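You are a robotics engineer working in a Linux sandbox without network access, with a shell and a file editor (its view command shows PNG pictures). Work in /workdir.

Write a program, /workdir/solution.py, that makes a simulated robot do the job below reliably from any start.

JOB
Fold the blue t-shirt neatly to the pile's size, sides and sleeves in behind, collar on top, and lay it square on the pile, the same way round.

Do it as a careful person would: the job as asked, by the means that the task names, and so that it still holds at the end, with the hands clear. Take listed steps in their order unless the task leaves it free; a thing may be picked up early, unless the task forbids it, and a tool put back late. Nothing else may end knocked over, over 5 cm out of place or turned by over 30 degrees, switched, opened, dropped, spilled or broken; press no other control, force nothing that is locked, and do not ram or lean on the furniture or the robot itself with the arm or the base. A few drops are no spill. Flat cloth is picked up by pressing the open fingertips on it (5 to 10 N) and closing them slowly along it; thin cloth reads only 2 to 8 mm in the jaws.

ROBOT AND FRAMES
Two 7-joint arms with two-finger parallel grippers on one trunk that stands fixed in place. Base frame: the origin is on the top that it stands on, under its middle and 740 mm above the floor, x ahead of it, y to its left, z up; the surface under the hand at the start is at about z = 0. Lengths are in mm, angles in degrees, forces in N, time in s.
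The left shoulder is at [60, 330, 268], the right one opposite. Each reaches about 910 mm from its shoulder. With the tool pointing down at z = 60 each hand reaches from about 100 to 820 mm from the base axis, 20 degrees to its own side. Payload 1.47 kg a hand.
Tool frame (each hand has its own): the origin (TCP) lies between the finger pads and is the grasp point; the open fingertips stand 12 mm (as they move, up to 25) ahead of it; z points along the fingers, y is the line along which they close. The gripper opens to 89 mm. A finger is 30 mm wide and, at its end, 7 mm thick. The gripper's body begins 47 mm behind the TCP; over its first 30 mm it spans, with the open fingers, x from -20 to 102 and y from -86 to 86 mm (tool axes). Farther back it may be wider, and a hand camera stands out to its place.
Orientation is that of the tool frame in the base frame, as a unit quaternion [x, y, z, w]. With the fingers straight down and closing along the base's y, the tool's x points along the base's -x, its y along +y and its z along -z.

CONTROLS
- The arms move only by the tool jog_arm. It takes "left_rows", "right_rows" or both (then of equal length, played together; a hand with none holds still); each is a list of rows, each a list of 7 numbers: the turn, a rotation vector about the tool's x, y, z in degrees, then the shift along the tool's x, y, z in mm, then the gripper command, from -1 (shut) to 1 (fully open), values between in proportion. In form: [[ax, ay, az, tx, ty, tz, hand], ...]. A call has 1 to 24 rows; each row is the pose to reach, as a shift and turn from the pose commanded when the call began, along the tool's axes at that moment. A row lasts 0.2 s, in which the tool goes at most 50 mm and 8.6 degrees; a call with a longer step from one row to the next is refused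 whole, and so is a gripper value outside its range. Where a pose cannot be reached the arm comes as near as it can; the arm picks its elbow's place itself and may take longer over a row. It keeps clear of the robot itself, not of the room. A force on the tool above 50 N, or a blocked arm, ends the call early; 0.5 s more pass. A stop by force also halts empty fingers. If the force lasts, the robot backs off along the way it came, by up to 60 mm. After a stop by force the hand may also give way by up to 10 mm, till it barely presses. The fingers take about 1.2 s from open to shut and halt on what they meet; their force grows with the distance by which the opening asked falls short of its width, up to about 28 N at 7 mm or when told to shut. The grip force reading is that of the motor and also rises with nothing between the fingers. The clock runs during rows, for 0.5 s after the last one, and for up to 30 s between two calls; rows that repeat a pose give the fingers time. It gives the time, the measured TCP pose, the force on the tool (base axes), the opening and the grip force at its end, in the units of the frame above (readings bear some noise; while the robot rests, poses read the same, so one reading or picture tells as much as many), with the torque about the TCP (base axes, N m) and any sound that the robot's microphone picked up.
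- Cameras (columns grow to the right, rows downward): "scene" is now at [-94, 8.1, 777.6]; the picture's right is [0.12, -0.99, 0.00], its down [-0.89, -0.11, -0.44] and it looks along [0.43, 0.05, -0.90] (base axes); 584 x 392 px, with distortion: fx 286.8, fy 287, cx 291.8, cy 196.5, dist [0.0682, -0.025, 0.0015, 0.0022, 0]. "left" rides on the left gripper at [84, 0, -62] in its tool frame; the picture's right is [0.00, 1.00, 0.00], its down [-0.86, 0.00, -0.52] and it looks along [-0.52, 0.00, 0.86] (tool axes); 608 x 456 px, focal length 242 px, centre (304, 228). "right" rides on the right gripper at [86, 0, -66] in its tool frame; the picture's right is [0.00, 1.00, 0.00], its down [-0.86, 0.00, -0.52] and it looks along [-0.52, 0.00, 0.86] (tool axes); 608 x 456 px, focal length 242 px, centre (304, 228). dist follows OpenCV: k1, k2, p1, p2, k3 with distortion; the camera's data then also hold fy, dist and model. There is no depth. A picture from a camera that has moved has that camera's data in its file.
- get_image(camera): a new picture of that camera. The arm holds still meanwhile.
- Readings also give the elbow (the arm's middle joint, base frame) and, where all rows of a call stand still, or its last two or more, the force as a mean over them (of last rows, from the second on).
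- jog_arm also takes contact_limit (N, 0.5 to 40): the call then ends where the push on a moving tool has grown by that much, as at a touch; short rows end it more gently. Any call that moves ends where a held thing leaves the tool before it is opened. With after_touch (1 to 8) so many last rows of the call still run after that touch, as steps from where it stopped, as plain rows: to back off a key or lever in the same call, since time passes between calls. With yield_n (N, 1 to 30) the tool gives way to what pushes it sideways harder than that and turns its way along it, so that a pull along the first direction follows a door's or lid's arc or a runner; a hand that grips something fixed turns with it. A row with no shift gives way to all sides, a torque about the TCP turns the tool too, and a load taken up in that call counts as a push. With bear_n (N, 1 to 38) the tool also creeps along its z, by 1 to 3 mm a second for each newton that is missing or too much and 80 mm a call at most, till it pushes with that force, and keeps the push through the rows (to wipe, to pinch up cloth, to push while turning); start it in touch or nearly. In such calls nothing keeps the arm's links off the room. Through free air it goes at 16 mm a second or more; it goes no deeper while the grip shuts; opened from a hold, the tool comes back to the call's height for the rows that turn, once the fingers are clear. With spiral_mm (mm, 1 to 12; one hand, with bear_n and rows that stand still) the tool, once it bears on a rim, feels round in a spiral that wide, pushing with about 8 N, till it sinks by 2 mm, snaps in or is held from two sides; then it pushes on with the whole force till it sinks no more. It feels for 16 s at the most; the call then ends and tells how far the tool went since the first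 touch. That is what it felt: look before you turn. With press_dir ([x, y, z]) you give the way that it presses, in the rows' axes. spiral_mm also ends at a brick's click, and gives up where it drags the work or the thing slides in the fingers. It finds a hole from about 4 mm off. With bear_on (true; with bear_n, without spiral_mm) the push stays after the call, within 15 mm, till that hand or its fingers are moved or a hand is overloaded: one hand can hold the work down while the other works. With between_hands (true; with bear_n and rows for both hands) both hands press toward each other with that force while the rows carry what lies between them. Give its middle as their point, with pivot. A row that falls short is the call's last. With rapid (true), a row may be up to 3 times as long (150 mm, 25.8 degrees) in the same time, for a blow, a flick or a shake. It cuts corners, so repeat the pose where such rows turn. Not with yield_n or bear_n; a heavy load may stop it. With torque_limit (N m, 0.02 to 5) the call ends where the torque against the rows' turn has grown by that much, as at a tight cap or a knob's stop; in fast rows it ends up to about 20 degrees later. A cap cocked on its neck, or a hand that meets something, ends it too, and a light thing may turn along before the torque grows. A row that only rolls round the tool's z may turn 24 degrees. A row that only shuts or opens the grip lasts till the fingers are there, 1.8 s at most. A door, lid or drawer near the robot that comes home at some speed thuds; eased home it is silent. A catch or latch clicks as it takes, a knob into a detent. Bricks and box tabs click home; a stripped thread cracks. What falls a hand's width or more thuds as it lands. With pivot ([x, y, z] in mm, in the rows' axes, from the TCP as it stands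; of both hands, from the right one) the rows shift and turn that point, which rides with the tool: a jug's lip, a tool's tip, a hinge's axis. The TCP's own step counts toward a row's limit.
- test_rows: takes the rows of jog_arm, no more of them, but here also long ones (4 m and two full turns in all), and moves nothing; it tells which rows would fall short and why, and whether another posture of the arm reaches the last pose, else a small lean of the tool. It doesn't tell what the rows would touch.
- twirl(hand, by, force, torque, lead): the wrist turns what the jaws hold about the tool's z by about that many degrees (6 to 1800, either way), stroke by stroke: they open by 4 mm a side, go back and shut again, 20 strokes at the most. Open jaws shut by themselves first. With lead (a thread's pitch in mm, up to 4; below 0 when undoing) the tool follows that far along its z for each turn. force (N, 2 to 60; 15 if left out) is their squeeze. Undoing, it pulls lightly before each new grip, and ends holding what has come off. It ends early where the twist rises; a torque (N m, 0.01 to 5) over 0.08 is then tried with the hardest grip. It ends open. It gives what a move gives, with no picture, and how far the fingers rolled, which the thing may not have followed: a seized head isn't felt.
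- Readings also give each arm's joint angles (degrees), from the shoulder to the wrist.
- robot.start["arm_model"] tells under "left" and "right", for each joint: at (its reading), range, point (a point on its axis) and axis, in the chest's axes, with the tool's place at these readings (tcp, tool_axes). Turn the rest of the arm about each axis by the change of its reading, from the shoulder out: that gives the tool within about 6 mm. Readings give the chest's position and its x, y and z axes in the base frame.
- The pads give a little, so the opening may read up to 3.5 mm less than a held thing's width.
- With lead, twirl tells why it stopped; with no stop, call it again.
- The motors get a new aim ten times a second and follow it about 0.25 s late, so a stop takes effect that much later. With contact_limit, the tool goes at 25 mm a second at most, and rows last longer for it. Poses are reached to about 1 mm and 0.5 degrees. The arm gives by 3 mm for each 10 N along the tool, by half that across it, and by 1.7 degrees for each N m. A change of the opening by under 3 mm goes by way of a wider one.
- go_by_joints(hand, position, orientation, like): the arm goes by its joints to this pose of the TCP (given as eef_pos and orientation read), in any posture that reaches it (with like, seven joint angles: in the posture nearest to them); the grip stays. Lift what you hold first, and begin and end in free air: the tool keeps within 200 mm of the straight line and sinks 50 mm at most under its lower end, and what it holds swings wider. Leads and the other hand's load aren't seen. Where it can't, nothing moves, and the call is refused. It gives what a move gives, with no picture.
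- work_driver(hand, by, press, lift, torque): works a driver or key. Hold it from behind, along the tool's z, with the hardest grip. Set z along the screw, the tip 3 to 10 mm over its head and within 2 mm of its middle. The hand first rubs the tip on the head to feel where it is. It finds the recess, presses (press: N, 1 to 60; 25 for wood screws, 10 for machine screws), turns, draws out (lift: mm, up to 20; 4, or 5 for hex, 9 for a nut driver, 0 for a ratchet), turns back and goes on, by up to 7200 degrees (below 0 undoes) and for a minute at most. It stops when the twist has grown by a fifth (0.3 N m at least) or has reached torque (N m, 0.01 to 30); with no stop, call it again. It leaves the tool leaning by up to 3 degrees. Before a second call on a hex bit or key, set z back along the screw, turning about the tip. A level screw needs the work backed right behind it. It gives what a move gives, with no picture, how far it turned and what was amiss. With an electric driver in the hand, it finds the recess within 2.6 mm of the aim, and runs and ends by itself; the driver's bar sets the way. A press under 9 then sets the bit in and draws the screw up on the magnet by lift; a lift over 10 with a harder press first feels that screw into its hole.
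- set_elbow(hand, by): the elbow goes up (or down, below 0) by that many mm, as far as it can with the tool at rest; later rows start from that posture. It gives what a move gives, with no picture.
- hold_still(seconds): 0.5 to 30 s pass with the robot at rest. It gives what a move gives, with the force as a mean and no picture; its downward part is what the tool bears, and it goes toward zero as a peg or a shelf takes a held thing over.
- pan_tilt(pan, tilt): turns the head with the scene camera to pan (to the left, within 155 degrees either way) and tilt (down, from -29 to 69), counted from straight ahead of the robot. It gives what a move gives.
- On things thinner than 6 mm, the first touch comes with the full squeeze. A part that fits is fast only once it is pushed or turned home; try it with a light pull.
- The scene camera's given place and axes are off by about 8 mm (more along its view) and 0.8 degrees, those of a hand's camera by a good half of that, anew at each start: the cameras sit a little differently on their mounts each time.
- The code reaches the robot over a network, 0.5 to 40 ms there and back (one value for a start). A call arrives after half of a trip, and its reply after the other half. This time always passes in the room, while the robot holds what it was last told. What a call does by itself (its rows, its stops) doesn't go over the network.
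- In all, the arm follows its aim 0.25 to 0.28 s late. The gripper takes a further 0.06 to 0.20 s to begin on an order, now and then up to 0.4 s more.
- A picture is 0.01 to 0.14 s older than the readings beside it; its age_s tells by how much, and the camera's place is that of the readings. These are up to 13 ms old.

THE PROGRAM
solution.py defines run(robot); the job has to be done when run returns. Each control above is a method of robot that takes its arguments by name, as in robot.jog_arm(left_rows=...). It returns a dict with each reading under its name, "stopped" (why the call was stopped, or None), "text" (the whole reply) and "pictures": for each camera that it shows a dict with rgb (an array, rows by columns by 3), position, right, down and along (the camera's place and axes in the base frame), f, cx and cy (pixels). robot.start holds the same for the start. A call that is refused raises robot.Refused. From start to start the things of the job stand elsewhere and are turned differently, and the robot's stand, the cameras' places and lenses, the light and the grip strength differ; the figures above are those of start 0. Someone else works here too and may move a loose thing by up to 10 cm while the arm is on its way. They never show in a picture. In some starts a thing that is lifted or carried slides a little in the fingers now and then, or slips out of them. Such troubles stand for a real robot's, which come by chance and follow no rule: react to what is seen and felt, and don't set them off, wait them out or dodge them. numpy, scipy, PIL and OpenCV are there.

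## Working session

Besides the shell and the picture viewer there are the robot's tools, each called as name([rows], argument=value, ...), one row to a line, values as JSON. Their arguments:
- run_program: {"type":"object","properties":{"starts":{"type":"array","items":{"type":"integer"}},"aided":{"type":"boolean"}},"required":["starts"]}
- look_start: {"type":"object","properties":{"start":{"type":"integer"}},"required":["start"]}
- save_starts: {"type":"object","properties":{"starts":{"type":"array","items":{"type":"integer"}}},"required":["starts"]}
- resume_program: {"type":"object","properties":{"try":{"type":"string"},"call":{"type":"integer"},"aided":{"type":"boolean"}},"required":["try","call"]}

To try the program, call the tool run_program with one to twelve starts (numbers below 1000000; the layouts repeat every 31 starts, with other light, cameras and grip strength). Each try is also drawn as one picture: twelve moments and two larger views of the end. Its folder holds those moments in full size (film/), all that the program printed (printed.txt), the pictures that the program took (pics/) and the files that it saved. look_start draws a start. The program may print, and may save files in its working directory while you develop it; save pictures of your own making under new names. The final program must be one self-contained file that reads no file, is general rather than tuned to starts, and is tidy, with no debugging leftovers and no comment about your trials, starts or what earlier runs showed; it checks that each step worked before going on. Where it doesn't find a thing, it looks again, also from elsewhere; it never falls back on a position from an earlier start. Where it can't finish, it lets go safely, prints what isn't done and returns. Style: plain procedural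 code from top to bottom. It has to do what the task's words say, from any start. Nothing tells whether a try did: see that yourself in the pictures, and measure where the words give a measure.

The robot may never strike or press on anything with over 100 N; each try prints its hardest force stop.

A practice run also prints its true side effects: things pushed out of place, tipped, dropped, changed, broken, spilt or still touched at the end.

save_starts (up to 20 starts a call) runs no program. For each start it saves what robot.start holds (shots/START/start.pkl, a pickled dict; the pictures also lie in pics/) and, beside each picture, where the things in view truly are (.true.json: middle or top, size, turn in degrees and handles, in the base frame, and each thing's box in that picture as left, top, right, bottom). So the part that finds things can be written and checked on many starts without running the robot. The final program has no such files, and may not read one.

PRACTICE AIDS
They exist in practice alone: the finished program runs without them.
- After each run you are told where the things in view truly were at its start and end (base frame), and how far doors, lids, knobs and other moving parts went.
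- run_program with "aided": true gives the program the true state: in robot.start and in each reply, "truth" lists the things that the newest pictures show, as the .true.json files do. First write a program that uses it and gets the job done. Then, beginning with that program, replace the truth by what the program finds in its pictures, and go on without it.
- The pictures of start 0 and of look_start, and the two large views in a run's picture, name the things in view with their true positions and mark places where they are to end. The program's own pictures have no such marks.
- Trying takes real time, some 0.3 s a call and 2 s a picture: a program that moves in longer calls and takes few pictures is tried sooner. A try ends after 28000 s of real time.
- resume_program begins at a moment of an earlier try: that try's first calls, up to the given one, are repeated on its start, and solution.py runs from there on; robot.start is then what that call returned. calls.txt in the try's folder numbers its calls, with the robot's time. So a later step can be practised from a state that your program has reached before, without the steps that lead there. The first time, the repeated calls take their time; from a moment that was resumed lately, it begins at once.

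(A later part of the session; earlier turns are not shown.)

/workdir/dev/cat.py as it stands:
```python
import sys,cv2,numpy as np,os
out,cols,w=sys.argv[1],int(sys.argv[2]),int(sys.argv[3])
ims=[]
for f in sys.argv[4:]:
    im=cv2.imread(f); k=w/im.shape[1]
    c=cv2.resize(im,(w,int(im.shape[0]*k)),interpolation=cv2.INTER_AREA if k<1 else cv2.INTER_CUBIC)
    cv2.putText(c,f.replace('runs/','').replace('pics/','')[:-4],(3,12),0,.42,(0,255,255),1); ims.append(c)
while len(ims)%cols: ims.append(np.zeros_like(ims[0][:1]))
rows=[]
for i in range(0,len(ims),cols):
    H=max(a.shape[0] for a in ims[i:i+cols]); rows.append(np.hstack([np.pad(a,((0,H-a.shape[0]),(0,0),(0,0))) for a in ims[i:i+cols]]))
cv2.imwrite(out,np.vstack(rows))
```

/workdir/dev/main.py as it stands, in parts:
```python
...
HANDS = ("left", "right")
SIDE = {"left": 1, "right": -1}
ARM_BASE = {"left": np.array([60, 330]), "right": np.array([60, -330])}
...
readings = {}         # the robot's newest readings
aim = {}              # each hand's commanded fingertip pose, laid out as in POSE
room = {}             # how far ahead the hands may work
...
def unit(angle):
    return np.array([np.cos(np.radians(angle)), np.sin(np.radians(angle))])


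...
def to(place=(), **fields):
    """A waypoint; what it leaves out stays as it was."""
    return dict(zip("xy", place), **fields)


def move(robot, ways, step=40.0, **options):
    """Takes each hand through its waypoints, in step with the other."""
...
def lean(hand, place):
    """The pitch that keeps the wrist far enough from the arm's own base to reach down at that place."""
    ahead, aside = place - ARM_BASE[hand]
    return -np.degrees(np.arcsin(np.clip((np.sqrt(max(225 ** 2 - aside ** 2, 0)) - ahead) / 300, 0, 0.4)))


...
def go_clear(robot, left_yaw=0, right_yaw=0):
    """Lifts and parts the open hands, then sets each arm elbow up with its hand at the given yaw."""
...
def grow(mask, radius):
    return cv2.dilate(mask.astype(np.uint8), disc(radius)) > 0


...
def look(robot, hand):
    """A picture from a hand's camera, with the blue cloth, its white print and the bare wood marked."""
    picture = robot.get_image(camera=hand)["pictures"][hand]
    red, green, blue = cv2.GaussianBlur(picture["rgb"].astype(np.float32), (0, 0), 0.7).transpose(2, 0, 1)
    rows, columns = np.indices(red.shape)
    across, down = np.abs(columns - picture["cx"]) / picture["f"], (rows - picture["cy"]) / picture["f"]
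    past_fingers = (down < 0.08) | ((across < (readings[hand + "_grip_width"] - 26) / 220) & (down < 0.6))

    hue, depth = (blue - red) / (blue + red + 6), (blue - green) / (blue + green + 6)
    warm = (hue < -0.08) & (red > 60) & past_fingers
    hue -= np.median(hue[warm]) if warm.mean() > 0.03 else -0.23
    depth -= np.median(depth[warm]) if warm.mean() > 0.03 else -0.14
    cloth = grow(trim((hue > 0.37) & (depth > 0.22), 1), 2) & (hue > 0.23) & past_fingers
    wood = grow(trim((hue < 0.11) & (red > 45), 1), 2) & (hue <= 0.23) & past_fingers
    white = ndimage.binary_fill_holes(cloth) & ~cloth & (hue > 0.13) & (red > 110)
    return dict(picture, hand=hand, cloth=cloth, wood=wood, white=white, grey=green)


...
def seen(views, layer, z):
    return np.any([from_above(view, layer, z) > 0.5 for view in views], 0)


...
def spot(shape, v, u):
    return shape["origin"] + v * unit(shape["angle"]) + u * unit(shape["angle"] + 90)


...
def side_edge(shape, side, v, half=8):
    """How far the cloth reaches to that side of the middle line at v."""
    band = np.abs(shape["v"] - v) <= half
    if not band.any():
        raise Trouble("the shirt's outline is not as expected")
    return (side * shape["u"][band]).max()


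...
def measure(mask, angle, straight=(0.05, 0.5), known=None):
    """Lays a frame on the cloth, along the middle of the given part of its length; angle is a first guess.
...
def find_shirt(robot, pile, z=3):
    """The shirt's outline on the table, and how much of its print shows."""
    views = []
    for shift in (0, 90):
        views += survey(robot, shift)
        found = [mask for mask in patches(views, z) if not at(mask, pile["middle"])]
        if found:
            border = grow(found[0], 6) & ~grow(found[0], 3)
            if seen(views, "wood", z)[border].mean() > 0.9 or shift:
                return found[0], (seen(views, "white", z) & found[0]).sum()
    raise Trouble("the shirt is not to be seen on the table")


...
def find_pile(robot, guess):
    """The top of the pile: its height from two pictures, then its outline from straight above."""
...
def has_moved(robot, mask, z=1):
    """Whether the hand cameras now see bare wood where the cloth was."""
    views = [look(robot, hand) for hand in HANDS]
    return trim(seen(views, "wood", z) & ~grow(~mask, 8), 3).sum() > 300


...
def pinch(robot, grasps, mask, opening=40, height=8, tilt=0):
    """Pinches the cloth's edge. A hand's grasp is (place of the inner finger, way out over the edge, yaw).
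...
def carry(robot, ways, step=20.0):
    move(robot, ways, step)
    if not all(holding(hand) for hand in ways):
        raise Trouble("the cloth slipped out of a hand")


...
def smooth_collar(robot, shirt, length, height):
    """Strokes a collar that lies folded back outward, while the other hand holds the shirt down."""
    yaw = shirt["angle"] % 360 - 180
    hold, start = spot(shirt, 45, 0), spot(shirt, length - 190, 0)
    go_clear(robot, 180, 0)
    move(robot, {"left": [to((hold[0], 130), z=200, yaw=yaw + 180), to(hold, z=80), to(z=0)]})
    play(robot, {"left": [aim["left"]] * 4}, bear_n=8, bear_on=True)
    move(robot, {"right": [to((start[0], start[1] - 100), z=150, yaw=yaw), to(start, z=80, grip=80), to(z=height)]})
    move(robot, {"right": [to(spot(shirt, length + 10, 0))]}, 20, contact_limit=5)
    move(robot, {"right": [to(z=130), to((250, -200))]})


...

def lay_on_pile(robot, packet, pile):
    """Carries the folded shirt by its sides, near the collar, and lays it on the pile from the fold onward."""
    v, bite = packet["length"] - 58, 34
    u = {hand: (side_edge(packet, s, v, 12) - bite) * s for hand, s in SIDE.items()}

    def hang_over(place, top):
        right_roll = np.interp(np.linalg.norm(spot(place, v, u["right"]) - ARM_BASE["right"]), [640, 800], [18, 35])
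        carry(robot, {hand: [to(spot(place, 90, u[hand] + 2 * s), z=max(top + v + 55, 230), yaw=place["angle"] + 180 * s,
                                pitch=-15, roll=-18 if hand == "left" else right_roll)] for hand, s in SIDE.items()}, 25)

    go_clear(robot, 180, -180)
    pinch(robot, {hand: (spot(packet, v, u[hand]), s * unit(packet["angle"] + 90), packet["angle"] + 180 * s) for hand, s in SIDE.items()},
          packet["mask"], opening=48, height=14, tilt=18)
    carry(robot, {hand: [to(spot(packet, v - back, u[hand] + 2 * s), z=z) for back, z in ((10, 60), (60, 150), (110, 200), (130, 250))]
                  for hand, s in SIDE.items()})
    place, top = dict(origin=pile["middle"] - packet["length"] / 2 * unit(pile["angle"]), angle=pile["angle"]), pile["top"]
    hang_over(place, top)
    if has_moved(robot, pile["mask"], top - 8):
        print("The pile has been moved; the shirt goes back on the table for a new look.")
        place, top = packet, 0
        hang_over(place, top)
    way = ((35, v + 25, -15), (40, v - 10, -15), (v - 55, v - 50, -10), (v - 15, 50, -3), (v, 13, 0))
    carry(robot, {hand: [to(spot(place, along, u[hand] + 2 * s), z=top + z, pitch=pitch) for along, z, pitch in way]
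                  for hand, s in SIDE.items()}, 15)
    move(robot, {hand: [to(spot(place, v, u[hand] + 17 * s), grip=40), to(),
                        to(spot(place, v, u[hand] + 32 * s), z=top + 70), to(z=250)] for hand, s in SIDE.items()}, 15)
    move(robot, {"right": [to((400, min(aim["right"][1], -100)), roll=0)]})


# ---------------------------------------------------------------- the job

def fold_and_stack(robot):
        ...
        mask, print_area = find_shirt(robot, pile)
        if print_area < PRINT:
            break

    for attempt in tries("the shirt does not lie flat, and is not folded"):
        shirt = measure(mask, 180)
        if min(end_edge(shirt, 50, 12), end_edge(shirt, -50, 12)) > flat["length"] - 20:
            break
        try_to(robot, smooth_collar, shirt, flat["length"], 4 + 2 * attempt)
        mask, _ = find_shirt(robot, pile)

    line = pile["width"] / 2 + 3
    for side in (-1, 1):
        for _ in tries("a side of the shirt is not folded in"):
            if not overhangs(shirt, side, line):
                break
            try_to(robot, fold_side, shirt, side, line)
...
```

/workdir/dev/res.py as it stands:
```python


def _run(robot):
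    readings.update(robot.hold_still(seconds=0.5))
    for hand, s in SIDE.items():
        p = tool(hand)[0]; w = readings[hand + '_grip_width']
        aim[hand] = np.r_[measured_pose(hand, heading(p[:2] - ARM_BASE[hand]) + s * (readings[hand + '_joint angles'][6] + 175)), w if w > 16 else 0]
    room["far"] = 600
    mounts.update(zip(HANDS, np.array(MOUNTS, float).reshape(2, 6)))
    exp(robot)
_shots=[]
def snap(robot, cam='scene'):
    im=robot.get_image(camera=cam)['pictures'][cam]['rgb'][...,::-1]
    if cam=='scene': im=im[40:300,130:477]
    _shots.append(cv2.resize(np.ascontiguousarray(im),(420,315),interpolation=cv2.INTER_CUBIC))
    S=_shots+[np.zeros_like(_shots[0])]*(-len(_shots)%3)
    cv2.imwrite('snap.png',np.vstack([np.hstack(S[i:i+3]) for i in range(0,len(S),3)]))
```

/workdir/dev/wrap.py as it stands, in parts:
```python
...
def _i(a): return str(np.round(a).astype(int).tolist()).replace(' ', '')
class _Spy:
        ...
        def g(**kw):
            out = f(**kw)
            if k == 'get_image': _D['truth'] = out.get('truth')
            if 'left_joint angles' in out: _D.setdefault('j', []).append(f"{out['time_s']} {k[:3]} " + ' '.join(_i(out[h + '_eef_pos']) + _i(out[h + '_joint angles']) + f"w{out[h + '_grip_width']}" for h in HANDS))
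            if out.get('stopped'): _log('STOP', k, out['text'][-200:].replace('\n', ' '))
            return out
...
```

View /workdir/runs/027_start10/snap.png

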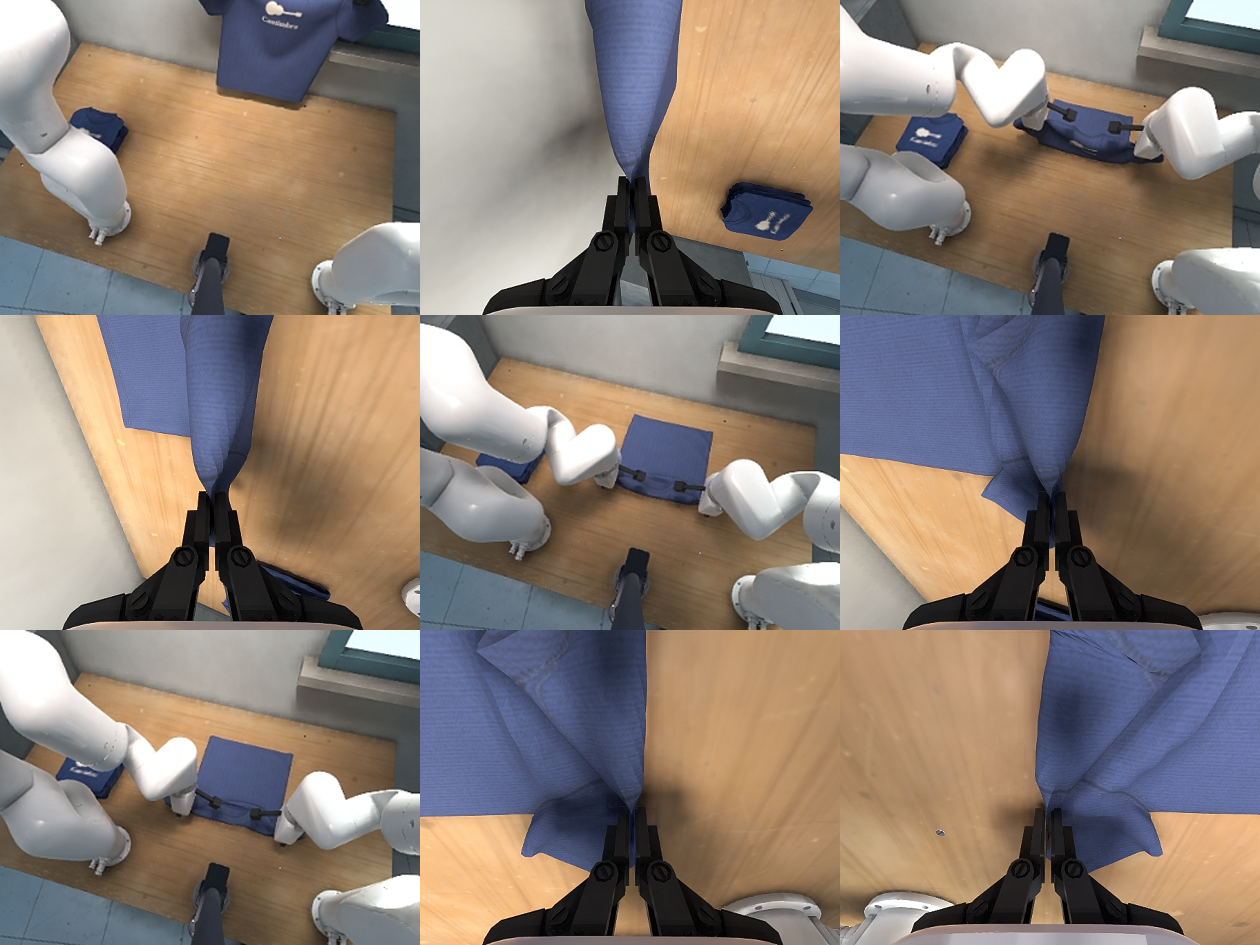

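```bash
cd /workdir && awk '$2>98 && $2<111' runs/026_start10/calls.txt | tr '\n' ';'; cat > dev/x1.py <<'E'
MOUNTS=[0]*12
def F(t): print(t,_i(aim['right'][:3]),readings['left_contact_force'],readings['right_contact_force'])
def exp(robot):
    aim['right'][6]=80; aim['left'][6]=89
    F('stop'); snap(robot,'right'); snap(robot,'left')
    for x in (300,320,340):
        move(robot,{'right':[to(x=x)]},10); F('back')
    snap(robot,'right')
    move(robot,{'right':[to(z=30)]},10); F('up'); snap(robot,'right')
    move(robot,{'right':[to(z=70)]},10); F('up'); snap(robot,'right')
    move(robot,{'left':[to(z=70)]},10); F('up'); snap(robot,'left')
E
cat dev/main.py dev/wrap.py dev/res.py dev/x1.py > solution.py
```

```text
48 99.3 s jog_arm;49 102.2 s jog_arm;50 105.9 s jog_arm;51 107.3 s jog_arm;52 110.8 s jog_arm;
```

resume_program(try="026_start10", call=50, aided=true)

```text
start 10: the program ran to its end; ended at 116 s after 13 calls; force stops 0; side effects: none; picture: runs/028_start10/film.png
truly, at the start (base frame, mm): blue t-shirt middle [260.0, 80.0, 2.0], its own corners (two of the hem, then the upper outer ends) [[60.0, 237.0, 2.0], [50.0, -63.0, 3.0], [353.0, -154.0, 3.0], [369.0, 306.0, 3.0]], the middle of its top edge [440.0, 74.0, 2.0], 100% lying open; folded blue t-shirt middle [287.0, 483.0, 51.0], turned -90.0 degrees; folded blue t-shirt middle [282.0, 484.0, 30.0], turned -89.0 degrees; folded blue t-shirt middle [288.0, 478.0, 10.0], turned -91.0 degrees
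truly, at the end (base frame, mm): blue t-shirt middle [353.0, 4.0, 4.0], its own corners (two of the hem, then the upper outer ends) [[547.0, 152.0, 6.0], [551.0, -133.0, 13.0], [257.0, -215.0, 12.0], [252.0, 220.0, 11.0]], the middle of its top edge [267.0, 0.0, 6.0], 90% lying open
stop [283,3,6] [-4.2, 0.5, 8.6] [3.4, 0.3, -0.6]
back [300,3,6] [-3.1, 0.7, 7.1] [0.5, -0.1, 0.2]
back [320,3,6] [-2.3, -0.1, 7.7] [0.9, 0.3, 0.2]
back [340,3,6] [-1.9, 0.5, 7.3] [-0.4, 0.3, -0.5]
up [340,3,30] [-1.9, 0.7, 6.1] [0.8, 0.6, 0.5]
up [340,3,70] [-2.5, 0.8, 7.4] [0.4, 0.3, 0.5]
up [340,3,70] [0.8, 0.5, 0.7] [-0.5, 0.1, -0.2]
```

View /workdir/runs/028_start10/snap.png

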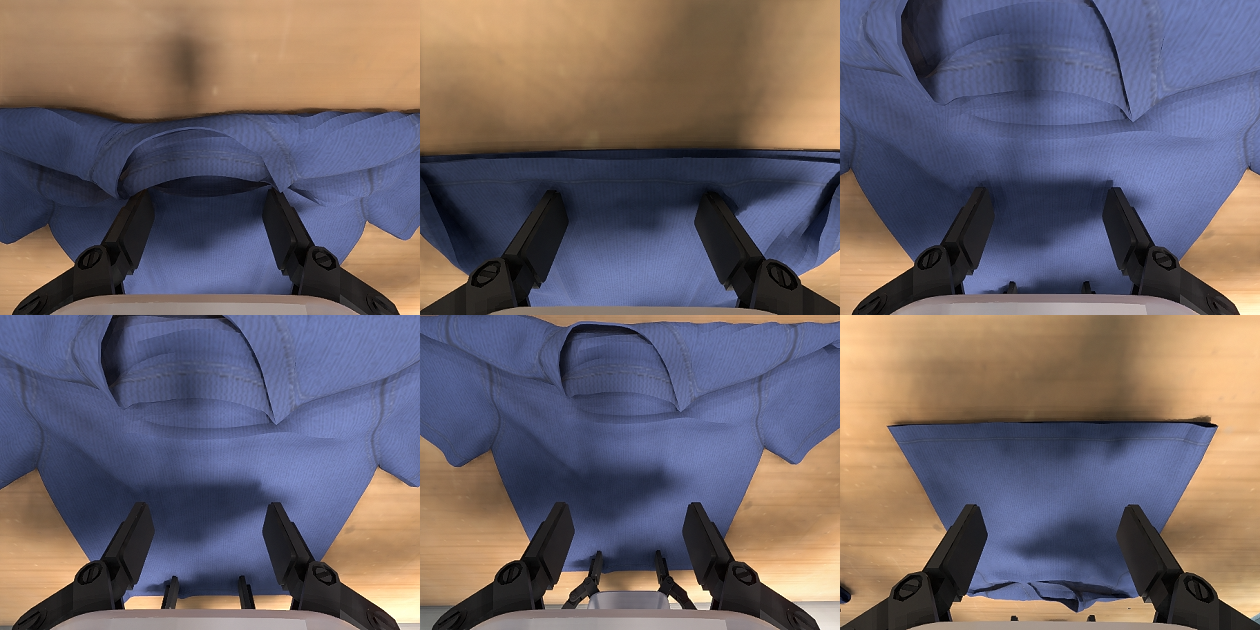

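```bash
cd /workdir && cat > dev/x1.py <<'E'
MOUNTS=[0]*12
def F(t): print(t,_i(aim['right'][:3]),readings['left_contact_force'],readings['right_contact_force'])
def exp(robot):
    aim['right'][6]=80; aim['left'][6]=89
    start=np.array([345,aim['right'][1]])
    move(robot,{'right':[to(z=30),to(start)]},20)
    for z in (9,14,4):
        move(robot,{'right':[to(z=z)]},20)
        try:
            move(robot,{'right':[to(x=148)]},20,contact_limit=4); F('ok %d'%z); snap(robot,'right'); break
        except Trouble:
            F('snag %d'%z); snap(robot,'right'); move(robot,{'right':[to(start)]},20)
    move(robot, {"right": [to(z=130), to((250, -200))]})
    find_shirt(robot,dict(middle=np.array([287,433.])))
E
cat dev/main.py dev/wrap.py dev/res.py dev/x1.py > solution.py
```

```text
(no output)
```

resume_program(try="026_start10", call=49, aided=true)

```text
start 10: the program ran to its end; ended at 128 s after 12 calls; force stops 0; side effects: none; picture: runs/029_start10/film.png
truly, at the start (base frame, mm): blue t-shirt middle [260.0, 80.0, 2.0], its own corners (two of the hem, then the upper outer ends) [[60.0, 237.0, 2.0], [50.0, -63.0, 3.0], [353.0, -154.0, 3.0], [369.0, 306.0, 3.0]], the middle of its top edge [440.0, 74.0, 2.0], 100% lying open; folded blue t-shirt middle [287.0, 483.0, 51.0], turned -90.0 degrees; folded blue t-shirt middle [282.0, 484.0, 30.0], turned -89.0 degrees; folded blue t-shirt middle [288.0, 478.0, 10.0], turned -91.0 degrees
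truly, at the end (base frame, mm): blue t-shirt middle [352.0, 3.0, 3.0], its own corners (two of the hem, then the upper outer ends) [[551.0, 154.0, 2.0], [554.0, -141.0, 8.0], [254.0, -217.0, 11.0], [248.0, 221.0, 11.0]], the middle of its top edge [187.0, -1.0, 2.0], 99% lying open
ok 9 [148,5,10] [-1.8, 1.6, 7.9] [0.3, 0.2, 0.6]
```

resume_program(try="023_start8", call=49, aided=true)

```text
start 8: the program ran to its end; ended at 98 s after 3 calls; force stops 0; side effects: shop tee is still touched; picture: runs/030_start8/film.png
truly, at the start (base frame, mm): blue t-shirt middle [251.0, -33.0, 2.0], its own corners (two of the hem, then the upper outer ends) [[74.0, 150.0, 2.0], [23.0, -146.0, 3.0], [311.0, -277.0, 3.0], [389.0, 177.0, 3.0]], the middle of its top edge [428.0, -63.0, 2.0], 100% lying open; folded blue t-shirt middle [287.0, 383.0, 51.0], turned -90.0 degrees; folded blue t-shirt middle [282.0, 384.0, 30.0], turned -89.0 degrees; folded blue t-shirt middle [288.0, 378.0, 10.0], turned -91.0 degrees
truly, at the end (base frame, mm): blue t-shirt middle [355.0, -1.0, 4.0], its own corners (two of the hem, then the upper outer ends) [[552.0, 149.0, 2.0], [551.0, -148.0, 8.0], [251.0, -220.0, 11.0], [251.0, 219.0, 11.0]], the middle of its top edge [278.0, -2.0, 6.0], 91% lying open; folded blue t-shirt middle [288.0, 378.0, 10.0], turned -91.0 degrees; folded blue t-shirt middle [287.0, 383.0, 51.0], turned -90.0 degrees; folded blue t-shirt middle [282.0, 384.0, 30.0], turned -89.0 degrees
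Traceback (most recent call last):
  File "solution.py", line 685, in run
    try: _run(_Spy(robot))
         ~~~~^^^^^^^^^^^^^
  File "solution.py", line 700, in _run
    exp(robot)
    ~~~^^^^^^^
  File "solution.py", line 715, in exp
    move(robot,{'right':[to(z=z)]},20)
    ~~~~^^^^^^^^^^^^^^^^^^^^^^^^^^^^^^
  File "solution.py", line 123, in move
    play(robot, tracks, **options)
    ~~~~^^^^^^^^^^^^^^^^^^^^^^^^^^
  File "solution.py", line 102, in play
    raise Trouble(problem)
<run_path>.Trouble: the right hand fell short of its aim
```

```bash
cd /workdir && sed -i "s/start=np.array(\[345,aim\['right'\]\[1\]\])/start=aim['right'][:2].copy()/" dev/x1.py && cat dev/main.py dev/wrap.py dev/res.py dev/x1.py > solution.py; for r in 026_start0 026_start8 023_start17 023_start10; do echo $r; awk '$1>88 && $1<108' runs/$r/joints.txt | cut -c1-110 | tail -n 5;  awk '$2>88 && $2<108' runs/$r/calls.txt | tr '\n' ';'; echo; done; awk '$1>195 && $1<228' runs/026_start19/joints.txt; awk '$2>195 && $2<228' runs/026_start19/calls.txt | tr '\n' ';'
```

```text
026_start0
92.1 jog [511,1,24][34,33,2,107,-2,40,38]w88.5 [400,-200,285][23,-22,-2,130,0,73,-159]w88.6
93.4 jog [515,-2,14][34,35,2,106,-2,39,38]w89.4 [400,-200,285][23,-22,-2,130,0,73,-159]w88.6
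96.1 jog [515,-3,14][34,35,2,106,-2,39,38]w89.4 [354,-2,29][34,16,14,135,-8,30,-126]w80.1
104.7 jog [515,-3,14][34,35,2,106,-2,39,38]w89.4 [152,0,26][46,2,28,156,-3,22,-104]w80.1
107.4 jog [515,-3,14][34,35,2,106,-2,39,38]w89.4 [249,-202,156][37,-49,-4,168,-3,61,-144]w80.1
45 88.4 s go_by_joints;46 89.2 s go_by_joints;47 92.1 s jog_arm;48 93.4 s jog_arm;49 96.1 s jog_arm;50 104.7 s jog_arm;51 107.4 s jog_arm;
026_start8
92.5 jog [511,6,25][34,33,1,108,-1,40,38]w88.9 [400,-200,285][23,-22,-2,129,0,73,-158]w88.8
93.9 jog [512,6,14][34,34,1,108,-1,38,37]w88.9 [400,-200,285][23,-22,-2,129,0,73,-158]w88.8
96.4 jog [513,5,15][34,34,1,108,-1,38,38]w89.3 [348,0,27][35,16,13,136,-7,29,-128]w80.2
104.9 jog [513,5,15][34,34,1,108,-1,38,38]w89.3 [149,-3,30][48,1,27,156,0,23,-106]w80.2
107.4 jog [513,5,15][34,34,1,108,-1,38,38]w89.3 [249,-199,155][37,-48,-3,168,-2,61,-146]w80.2
45 88.9 s go_by_joints;46 89.7 s go_by_joints;47 92.5 s jog_arm;48 93.9 s jog_arm;49 96.4 s jog_arm;50 104.9 s jog_arm;51 107.4 s jog_arm;
023_start17
94.3 jog [483,1,25][34,30,4,113,-4,37,41]w88.7 [400,-200,286][23,-22,-2,129,-1,73,-159]w88.9
95.6 jog [483,2,14][34,31,4,114,-3,36,40]w89.1 [400,-200,286][23,-22,-2,129,-1,73,-159]w88.9
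98.5 jog [483,2,14][34,31,4,114,-3,36,40]w89.1 [326,-1,28][35,14,15,139,-8,28,-124]w80.2
102.5 jog [483,2,14][34,31,4,114,-3,36,40]w89.1 [150,-3,118][49,-17,26,153,11,42,-114]w79.5
105.9 jog [483,2,14][34,31,4,114,-3,36,40]w89.1 [250,-200,154][36,-48,-2,167,-2,60,-145]w79.7
45 90.8 s go_by_joints;46 91.5 s go_by_joints;47 94.3 s jog_arm;48 95.6 s jog_arm;49 98.5 s jog_arm;50 102.5 s jog_arm;51 105.9 s jog_arm;
023_start10
94.1 go_ [400,200,285][25,-22,-4,130,-1,73,22]w89.0 [401,-200,285][23,-22,-2,129,0,73,-159]w88.5
97.0 jog [478,1,21][34,30,4,114,-3,36,40]w88.1 [401,-200,285][23,-22,-2,129,0,73,-159]w88.5
98.4 jog [479,0,15][35,30,4,114,-3,36,40]w89.0 [401,-200,285][23,-22,-2,129,0,73,-159]w88.5
101.3 jog [479,-1,15][35,31,4,114,-3,36,41]w89.4 [321,-2,26][35,14,16,139,-8,28,-123]w79.6
104.6 jog [479,-1,15][35,31,4,114,-3,36,41]w89.4 [146,0,120][49,-17,27,152,12,43,-114]w79.6
44 88.3 s jog_arm;45 93.3 s go_by_joints;46 94.1 s go_by_joints;47 97.0 s jog_arm;48 98.4 s jog_arm;49 101.3 s jog_arm;50 104.6 s jog_arm;
195.4 jog [411,116,353][26,4,0,90,9,105,-154]w88.8 [408,-114,353][26,4,0,91,10,105,-154]w88.4
197.6 jog [398,200,285][23,-22,-2,130,0,73,-158]w88.8 [401,-200,285][23,-22,-2,129,0,73,-158]w88.4
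198.4 go_ [400,200,284][23,-22,-2,130,0,73,-158]w88.8 [401,-199,285][23,-22,-2,129,0,73,-158]w88.4
199.2 go_ [400,200,284][23,-22,-2,130,0,73,-158]w88.8 [400,-200,286][23,-22,-2,130,0,73,-159]w88.4
200.7 jog [295,344,314][20,-30,-17,128,-6,103,-174]w88.8 [400,-200,285][23,-22,-2,130,0,73,-159]w88.4
202.3 jog [295,484,314][46,-41,-50,121,-28,111,-175]w88.8 [400,-200,285][23,-22,-2,130,0,73,-159]w88.4
208.9 jog [399,484,285][62,-58,-57,124,-45,95,-163]w88.8 [400,-200,286][23,-22,-2,129,-1,73,-158]w88.4
213.3 go_ [401,200,284][26,-22,-4,129,-2,73,22]w88.8 [400,-200,286][23,-22,-2,129,-1,73,-158]w88.4
217.6 go_ [401,200,285][26,-22,-4,129,-2,73,22]w88.8 [400,-199,285][24,-22,-2,129,-1,73,22]w88.4
219.3 jog [468,116,164][30,-1,-7,131,21,45,11]w48.0 [485,-104,176][27,2,-4,127,20,47,7]w48.4
220.7 jog [470,116,167][30,-1,-7,131,21,45,11]w48.0 [484,-104,176][27,2,-4,126,20,47,6]w48.4
221.4 jog [468,116,174][29,-2,-7,131,20,47,12]w48.0 [486,-103,176][27,2,-4,126,20,47,6]w48.4
223.2 jog [400,199,285][25,-22,-4,129,-1,73,26]w88.8 [399,-202,286][23,-23,-2,130,-1,73,19]w88.6
227.5 go_ [401,200,285][23,-22,-2,129,-1,73,-158]w88.8 [399,-202,286][23,-22,-2,129,-1,73,19]w88.6
98 195.4 s jog_arm;99 195.4 s get_image;100 195.5 s get_image;101 197.6 s jog_arm;102 198.4 s go_by_joints;103 199.2 s go_by_joints;104 200.7 s jog_arm;105 200.8 s get_image;106 202.3 s jog_arm;107 202.3 s get_image;108 208.9 s jog_arm;109 213.3 s go_by_joints;110 217.6 s go_by_joints;111 219.3 s jog_arm;112 220.7 s jog_arm;113 221.4 s jog_arm;114 223.2 s jog_arm;115 227.5 s go_by_joints;
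```

resume_program(try="023_start8", call=49, aided=true)

```text
start 8: the program ran to its end; ended at 118 s after 12 calls; force stops 0; side effects: none; picture: runs/031_start8/film.png
truly, at the start (base frame, mm): blue t-shirt middle [251.0, -33.0, 2.0], its own corners (two of the hem, then the upper outer ends) [[74.0, 150.0, 2.0], [23.0, -146.0, 3.0], [311.0, -277.0, 3.0], [389.0, 177.0, 3.0]], the middle of its top edge [428.0, -63.0, 2.0], 100% lying open; folded blue t-shirt middle [287.0, 383.0, 51.0], turned -90.0 degrees; folded blue t-shirt middle [282.0, 384.0, 30.0], turned -89.0 degrees; folded blue t-shirt middle [288.0, 378.0, 10.0], turned -91.0 degrees
truly, at the end (base frame, mm): blue t-shirt middle [351.0, 0.0, 3.0], its own corners (two of the hem, then the upper outer ends) [[552.0, 149.0, 2.0], [551.0, -148.0, 9.0], [251.0, -221.0, 10.0], [251.0, 220.0, 11.0]], the middle of its top edge [184.0, -1.0, 2.0], 99% lying open; folded blue t-shirt middle [287.0, 383.0, 51.0], turned -90.0 degrees
ok 9 [148,-4,6] [-1.6, 1.1, 6.5] [-0.4, 1.4, -1.3]
```

```bash
cd /workdir && python - <<'E'
s=open('dev/main.py').read()
def rep(a,b):
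    global s
    assert s.count(a)==1,(s.count(a),a)
    s=s.replace(a,b)
rep('''    move(robot, {"right": [to(spot(shirt, length + 10, 0))]}, 20, contact_limit=5)
''','''    try:
        move(robot, {"right": [to(spot(shirt, length + 10, 0))]}, 20, contact_limit=4)
    except Trouble:
        move(robot, {"right": [to(start)]}, 20)    # going back frees a finger that has caught
''')
rep('flat["length"], 4 + 2 * attempt)','flat["length"], (9, 13, 6)[attempt % 3])')
a=s.index('def lay_on_pile'); b=s.index('# ---------------------------------------------------------------- the job')
s=s[:a]+'''def lay_on_pile(robot, packet, pile):
    """Carries the folded shirt by its sides, near the collar, and lays it on the pile from the fold onward."""
    v, yaw = packet["length"] - 58, {"left": 180, "right": 0}
    u = {hand: (side_edge(packet, s, v, 12) - 32) * s for hand, s in SIDE.items()}
    place, top = dict(origin=pile["middle"] - packet["length"] / 2 * unit(pile["angle"]), angle=pile["angle"]), pile["top"]
    # The right hand leans more where it has far to reach, and where its camera comes near the left arm.
    roll = {"left": -18, "right": np.interp(np.linalg.norm(spot(place, v, u["right"]) - ARM_BASE["right"]), [640, 800], [18, 35])}
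    pitch = np.interp(place["origin"][0], [140, 190], [-32, -15])

    def hang_over():
        carry(robot, {hand: [to(spot(place, 90, u[hand]), z=max(top + v + 55, 230), yaw=place["angle"] + yaw[hand], pitch=pitch,
                                roll=roll[hand])] for hand in HANDS}, 25)

    go_clear(robot, yaw["left"], yaw["right"])
    pinch(robot, {hand: (spot(packet, v, u[hand] - 2 * s), s * unit(packet["angle"] + 90), packet["angle"] + yaw[hand])
                  for hand, s in SIDE.items()}, packet["mask"], opening=48, height=14, tilt=18)
    carry(robot, {hand: [to(spot(packet, v - back, u[hand]), z=z) for back, z in ((10, 60), (60, 150), (110, 200), (130, 250))]
                  for hand in HANDS})
    hang_over()
    if has_moved(robot, pile["mask"], top - 8):
        print("The pile has been moved; the shirt goes back on the table for a new look.")
        place, top, pitch, roll["right"] = packet, 0, -15, 18
        hang_over()
    way = ((35, v + 25, 1), (40, v - 10, 1), (v - 55, v - 50, 0.67), (v - 15, 50, 0.2), (v, 13, 0))
    carry(robot, {hand: [to(spot(place, along, u[hand]), z=top + z, pitch=part * pitch) for along, z, part in way] for hand in HANDS}, 15)
    move(robot, {hand: [to(spot(place, v, u[hand] + 15 * s), grip=40), to(), to(spot(place, v, u[hand] + 30 * s), z=top + 70),
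                        to(x=aim[hand][0] - 30, z=250)] for hand, s in SIDE.items()}, 15)
    move(robot, {"right": [to((400, min(aim["right"][1], -100)), roll=0)]})


'''.replace("to(x=aim[hand][0] - 30, z=250)","to(z=250)")+s[b:]
open('dev/main.py','w').write(s)
E
cat > dev/x1.py <<'E'
MOUNTS=[-2.2,1.9,5.6,-0.1,0.1,-0.1,-1.2,-4.4,-11.4,0.1,0.5,-0.2]
def exp(robot):
    room['far']=552
    pile=find_pile(robot,np.array([236,484.]))
    packet=measure(find_shirt(robot,pile,10)[0],0,(.1,.9))
    lay_on_pile(robot,packet,pile)
    find_pile(robot,pile['middle'])
E
cat dev/main.py dev/wrap.py dev/res.py dev/x1.py > solution.py
```

```text
(no output)
```

resume_program(try="026_start19", call=103, aided=true)

```text
start 19: the program ran to its end; ended at 264 s after 38 calls; force stops 0; side effects: none; picture: runs/032_start19/film.png
truly, at the start (base frame, mm): blue t-shirt middle [276.0, 41.0, 2.0], its own corners (two of the hem, then the upper outer ends) [[29.0, 99.0, 2.0], [147.0, -178.0, 2.0], [460.0, -131.0, 3.0], [278.0, 292.0, 3.0]], the middle of its top edge [442.0, 112.0, 2.0], 100% lying open; folded blue t-shirt middle [237.0, 483.0, 51.0], turned -90.0 degrees; folded blue t-shirt middle [238.0, 478.0, 10.0], turned -91.0 degrees
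truly, at the end (base frame, mm): blue t-shirt middle [225.0, 482.0, 77.0], its own corners (two of the hem, then the upper outer ends) [[295.0, 508.0, 69.0], [280.0, 454.0, 69.0], [221.0, 487.0, 72.0], [236.0, 442.0, 76.0]], the middle of its top edge [315.0, 487.0, 65.0], 25% lying open; folded blue t-shirt middle [237.0, 483.0, 51.0], turned -90.0 degrees; folded blue t-shirt middle [232.0, 483.0, 30.0], turned -89.0 degrees; folded blue t-shirt middle [238.0, 478.0, 10.0], turned -91.0 degrees; safety goggles middle [334.0, 855.0, 247.0], turned -90.0 degrees
```

```bash
cd /workdir; cp dev/main.py dev/main_v2.py; cut -c1-250 runs/032_start19/log.txt; python dev/cat.py m1.png 4 320 runs/032_start19/top_1s.png runs/032_start19/top_2p.png $(for s in 0 5 8; do ls runs/026_start$s/top_*s.png | tail -n 1; ls runs/026_start$s/top_*p.png | tail -n 1; done); for s in 0 5 8; do grep -a "^pile\|^shirt" runs/026_start$s/log.txt | tail -n 3 | grep -v "^pile.*,5[0-9]\] T" | cut -c1-260; done
```

```text
pile 0 [235,484] 0.6 [191,174,54] T own[[509,38,10],[497,-25,9],[436,11,5],[452,-35,13]] neck[526,18,12] top44.0 cor[[525,93],[352,84],[357,-79],[530,-67]] c[433,4,14]
shirt 1 [445,6] [194,176] 2.6 area 30615 white 1856 T own[[509,38,10],[497,-25,9],[436,11,5],[452,-35,13]] neck[526,18,12] top44.0 cor[[525,93],[352,84],[357,-79],[530,-67]] c[433,4,14]
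pinch 229.7 [482,59,6] w6.1 [489,-42,7] w7.7
pile 2 [235,486] -0.7 [180,173,94] T own[[295,508,69],[280,454,69],[221,487,72],[236,442,76]] neck[315,487,65] top105.0 cor[[159,570],[146,410],[314,409],[321,557]] c[225,482,77]
end [285,484,290,0,-22,0,89] [45,-41,-50,121,-28,110,-176] [400,-200,260,0,0,0,89] [22,-22,-1,130,-1,73,-158]
shirt 5 [490,-3] [203,186] 0.0 area 34099 white 1326 T own[[551,38,9],[542,-46,8],[498,35,8],[491,-25,9]] neck[582,4,6] top38.0 cor[[578,74],[390,81],[398,-89],[576,-77]] c[479,-1,13]
pile 7 [292,388] 0.0 [186,183,88] T own[[345,422,69],[334,344,69],[292,421,72],[284,360,78]] neck[380,390,63] top103.0 cor[[374,464],[203,471],[201,300],[371,311]] c[280,386,76]
shirt 4 [496,-3] [199,208] 3.0 area 36272 white 1423 T own[[554,65,10],[559,-89,15],[503,26,5],[508,-26,9]] neck[580,-5,9] top39.0 cor[[553,104],[396,90],[409,-98],[590,-73]] c[484,0,12]
pile 6 [286,385] 3.4 [191,201,88] T own[[341,445,69],[349,290,72],[280,397,67],[286,364,72]] neck[370,385,68] top99.0 cor[[359,473],[192,479],[204,280],[369,301]] c[273,383,75]
shirt 5 [516,4] [193,190] 3.2 area 33546 white 747 T own[[585,47,9],[585,-42,8],[520,35,7],[534,-23,10]] neck[607,13,2] top40.0 cor[[583,100],[417,83],[427,-89],[590,-84]] c[507,5,12]
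pile 7 [286,386] 0.0 [193,188,82] T own[[351,426,70],[348,342,69],[283,414,66],[294,356,72]] neck[377,394,63] top104.0 cor[[390,443],[194,469],[199,296],[353,299]] c[275,388,75]
```

View /workdir/m1.png

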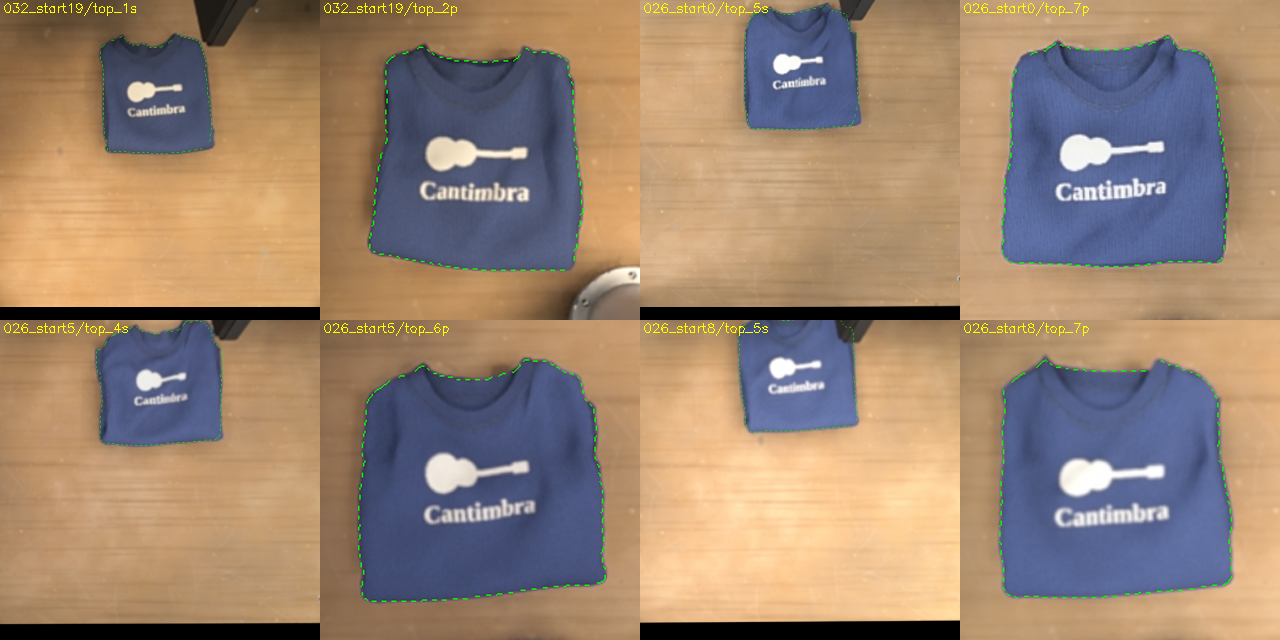

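```bash
cd /workdir && python dev/cat.py m1.png 4 320 runs/026_start5/top_[1-4]s.png runs/026_start8/top_[2-5]s.png; grep -a "^shirt\|^pinch" runs/026_start5/log.txt | cut -c1-200; grep -a "^shirt\|^pinch" runs/026_start8/log.txt | cut -c1-200
```

```text
pinch 56.3 [413,103,2] w3.4 [453,-202,2] w3.8
shirt 1 [368,1] [450,390] 89.1 area 119277 white 0 T own[[547,149,7],[556,-144,10],[264,-217,4],[260,221,10]] neck[187,0,2] top23.0 cor[[554,143],[260,221],[264,-217],[556,-144]] c[358,3,4]
pinch 94.2 [279,193,2] w2.6 [533,117,2] w4.4
shirt 2 [368,-61] [389,322] 0.3 area 93821 white 0 T own[[551,63,12],[556,-143,11],[265,-217,4],[263,-13,18]] neck[187,4,2] top27.0 cor[[545,102],[199,96],[265,-217],[556,-143]] c[358,-18,5]
pinch 123.1 [526,-116,2] w3.8 [287,-188,2] w4.4
shirt 3 [371,1] [197,392] 89.8 area 69010 white 0 T own[[553,63,12],[555,-70,24],[276,38,22],[262,-17,11]] neck[188,3,2] top27.0 cor[[548,101],[199,96],[195,-71],[555,-95]] c[360,4,7]
pinch 160.4 [220,74,3] w3.0 [216,-58,4] w4.2
shirt 4 [496,-3] [199,208] 3.0 area 36272 white 1423 T own[[554,65,10],[559,-89,15],[503,26,5],[508,-26,9]] neck[580,-5,9] top39.0 cor[[553,104],[396,90],[409,-98],[590,-73]] c[484,0,12]
pinch 213.2 [539,69,6] w4.8 [540,-70,7] w7.3
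pinch 56.9 [384,98,2] w3.7 [332,-203,2] w3.7
shirt 1 [391,4] [334,448] 1.2 area 106794 white 0 T own[[552,153,2],[554,-141,11],[267,-216,13],[252,219,12]] neck[283,0,6] top38.0 cor[[552,153],[260,228],[266,-216],[554,-141]] c[359,2,5]
shirt 2 [364,1] [450,388] 90.0 area 118791 white 0 T own[[552,152,2],[554,-141,11],[264,-218,12],[251,220,11]] neck[184,-5,2] top22.0 cor[[260,229],[264,-218],[554,-141],[552,152]] c[353,2,3]
pinch 129.9 [268,191,2] w2.8 [522,123,2] w5.3
shirt 3 [367,-67] [389,311] 2.3 area 90314 white 0 T own[[552,43,15],[555,-138,12],[266,-219,12],[263,-37,19]] neck[185,-4,2] top44.0 cor[[552,96],[188,58],[266,-219],[555,-138]] c[355,-22,5]
pinch 157.9 [529,-110,2] w2.7 [286,-191,2] w2.9
shirt 4 [367,-1] [390,180] 2.6 area 65346 white 0 T own[[554,45,14],[549,-33,17],[266,26,22],[263,-35,15]] neck[186,-6,2] top45.0 cor[[553,98],[189,57],[199,-86],[556,-82]] c[357,-1,7]
pinch 196.5 [214,59,3] w3.4 [220,-73,4] w4.6
shirt 5 [516,4] [193,190] 3.2 area 33546 white 747 T own[[585,47,9],[585,-42,8],[520,35,7],[534,-23,10]] neck[607,13,2] top40.0 cor[[583,100],[417,83],[427,-89],[590,-84]] c[507,5,12]
pinch 247.1 [551,66,7] w6.8 [559,-54,8] w6.7
```

View /workdir/m1.png

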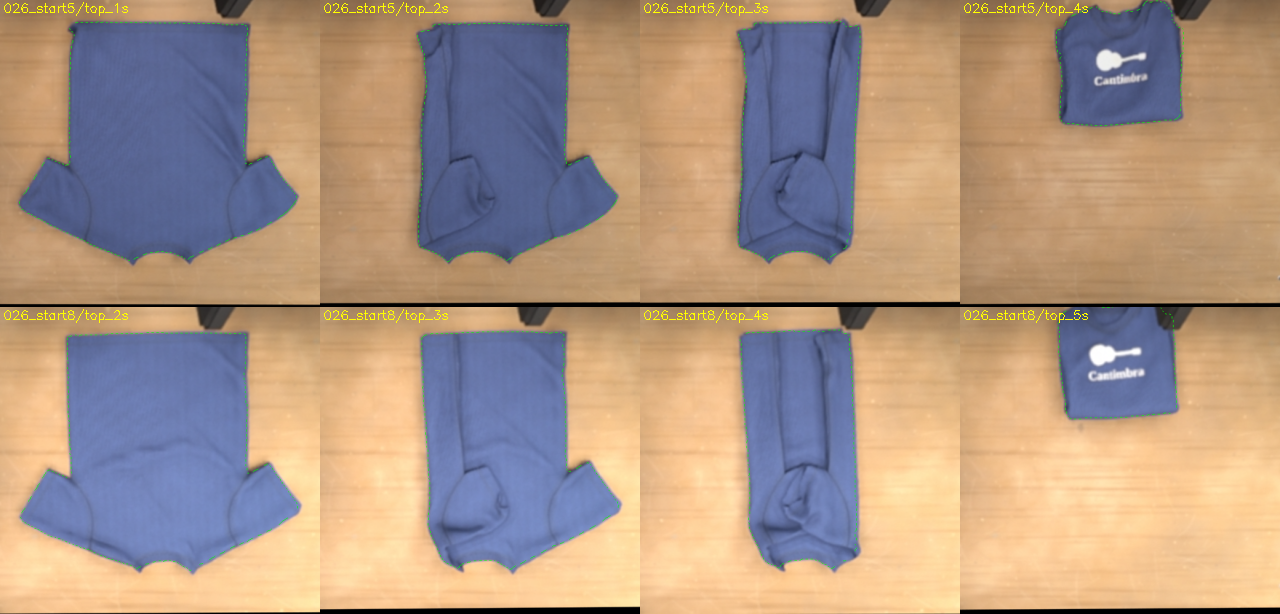

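```bash
cd /workdir && python - <<'E'
import cv2,glob,numpy as np,re
from scipy import ndimage as N
out={}
for d in sorted(glob.glob('runs/02[0-36]_start*')):
    try: L=open(d+'/log.txt').read().split('\n')
    except: continue
    for l in L:
        if l.startswith('shirt'):
            n=l.split()[1]; area=int(re.search(r'area (\d+)',l).group(1)); w=int(re.search(r'white (\d+)',l).group(1))
            im=cv2.imread(f'{d}/top_{n}s.png').astype(float); b,g,r=im.transpose(2,0,1)
            m=N.binary_fill_holes(N.binary_closing(b>r*1.15,iterations=2)); lab,k=N.label(m); m=lab==np.argmax(np.bincount(lab.ravel())[1:])+1
            m=N.binary_erosion(m,iterations=12); med=np.median(g[m])
            out.setdefault(area<45000,[]).append([int((g[m]>f*med).sum()) for f in (1.4,1.6)]+[w,int(med)])
print('packets',sorted(out[True])); a=np.array(out[False]); print('others',len(a),a.max(0),np.sort(a[:,0])[-6:])
E
```

```text
packets [[1875, 1554, 1395, 115], [2111, 1912, 1474, 92], [2162, 1894, 1445, 111], [2258, 2012, 1548, 112], [2275, 1936, 1699, 83], [2290, 2101, 1582, 99], [2342, 2104, 1643, 103], [2454, 2222, 2081, 124], [2460, 2258, 1326, 93], [2475, 2221, 1669, 100], [2515, 2256, 1651, 101], [2532, 2283, 1712, 85], [2553, 2307, 2034, 93], [2575, 2281, 1667, 111], [2579, 2345, 1772, 105], [2580, 2292, 2113, 126], [2618, 2312, 1423, 90], [2634, 2384, 1528, 85], [2654, 2376, 1919, 96], [2748, 2375, 747, 111], [2768, 2485, 1528, 100], [2773, 2497, 1530, 92], [2774, 2512, 1536, 97], [2778, 2508, 1509, 89], [2794, 2373, 1711, 112], [2815, 2548, 1891, 94], [2816, 2566, 1996, 108], [2817, 2525, 1549, 87], [2827, 2551, 1881, 98], [2839, 2567, 1809, 99], [2860, 2589, 1838, 87], [2962, 2620, 2042, 84]]
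others 95 [  0   0   0 139] [0 0 0 0 0 0]
```

```bash
cd /workdir && python - <<'E'
s=open('dev/main.py').read()
def rep(a,b):
    global s
    assert s.count(a)==1,(s.count(a),a)
    s=s.replace(a,b)
rep('''    white = ndimage.binary_fill_holes(cloth) & ~cloth & (hue > 0.13) & (red > 110)
    return dict(picture, hand=hand, cloth=cloth, wood=wood, white=white, grey=green)
''','''    filled = ndimage.binary_fill_holes(cloth)
    white = filled & (green > 1.5 * np.median(green[cloth])) if cloth.any() else filled
    return dict(picture, hand=hand, cloth=filled, wood=wood & ~white, white=white, grey=green)
'''.replace("cloth=filled, wood=wood & ~white","cloth=cloth, wood=wood"))
rep('(seen(views, "white", z) & found[0]).sum()','(seen(views, "white", z) & ~grow(~found[0], 12)).sum()')
rep('''    """The pitch that keeps the wrist far enough from the arm's own base to reach down at that place."""
    ahead, aside = place - ARM_BASE[hand]
    return -np.degrees(np.arcsin(np.clip((np.sqrt(max(225 ** 2 - aside ** 2, 0)) - ahead) / 300, 0, 0.4)))
''','''    """The pitch for reaching down at that place that keeps the wrist off the arm's own base and off the wall."""
    ahead, aside = place - ARM_BASE[hand]
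    too_near = np.sqrt(max(225 ** 2 - aside ** 2, 0)) - ahead
    too_far = place[0] - (room["far"] - 60)
    return np.degrees(np.arcsin(np.clip(too_far / 180, 0, 0.3) - np.clip(too_near / 300, 0, 0.4)))
''')
open('dev/main.py','w').write(s)
E
cat dev/main.py dev/wrap.py > solution.py
```

```text
(no output)
```

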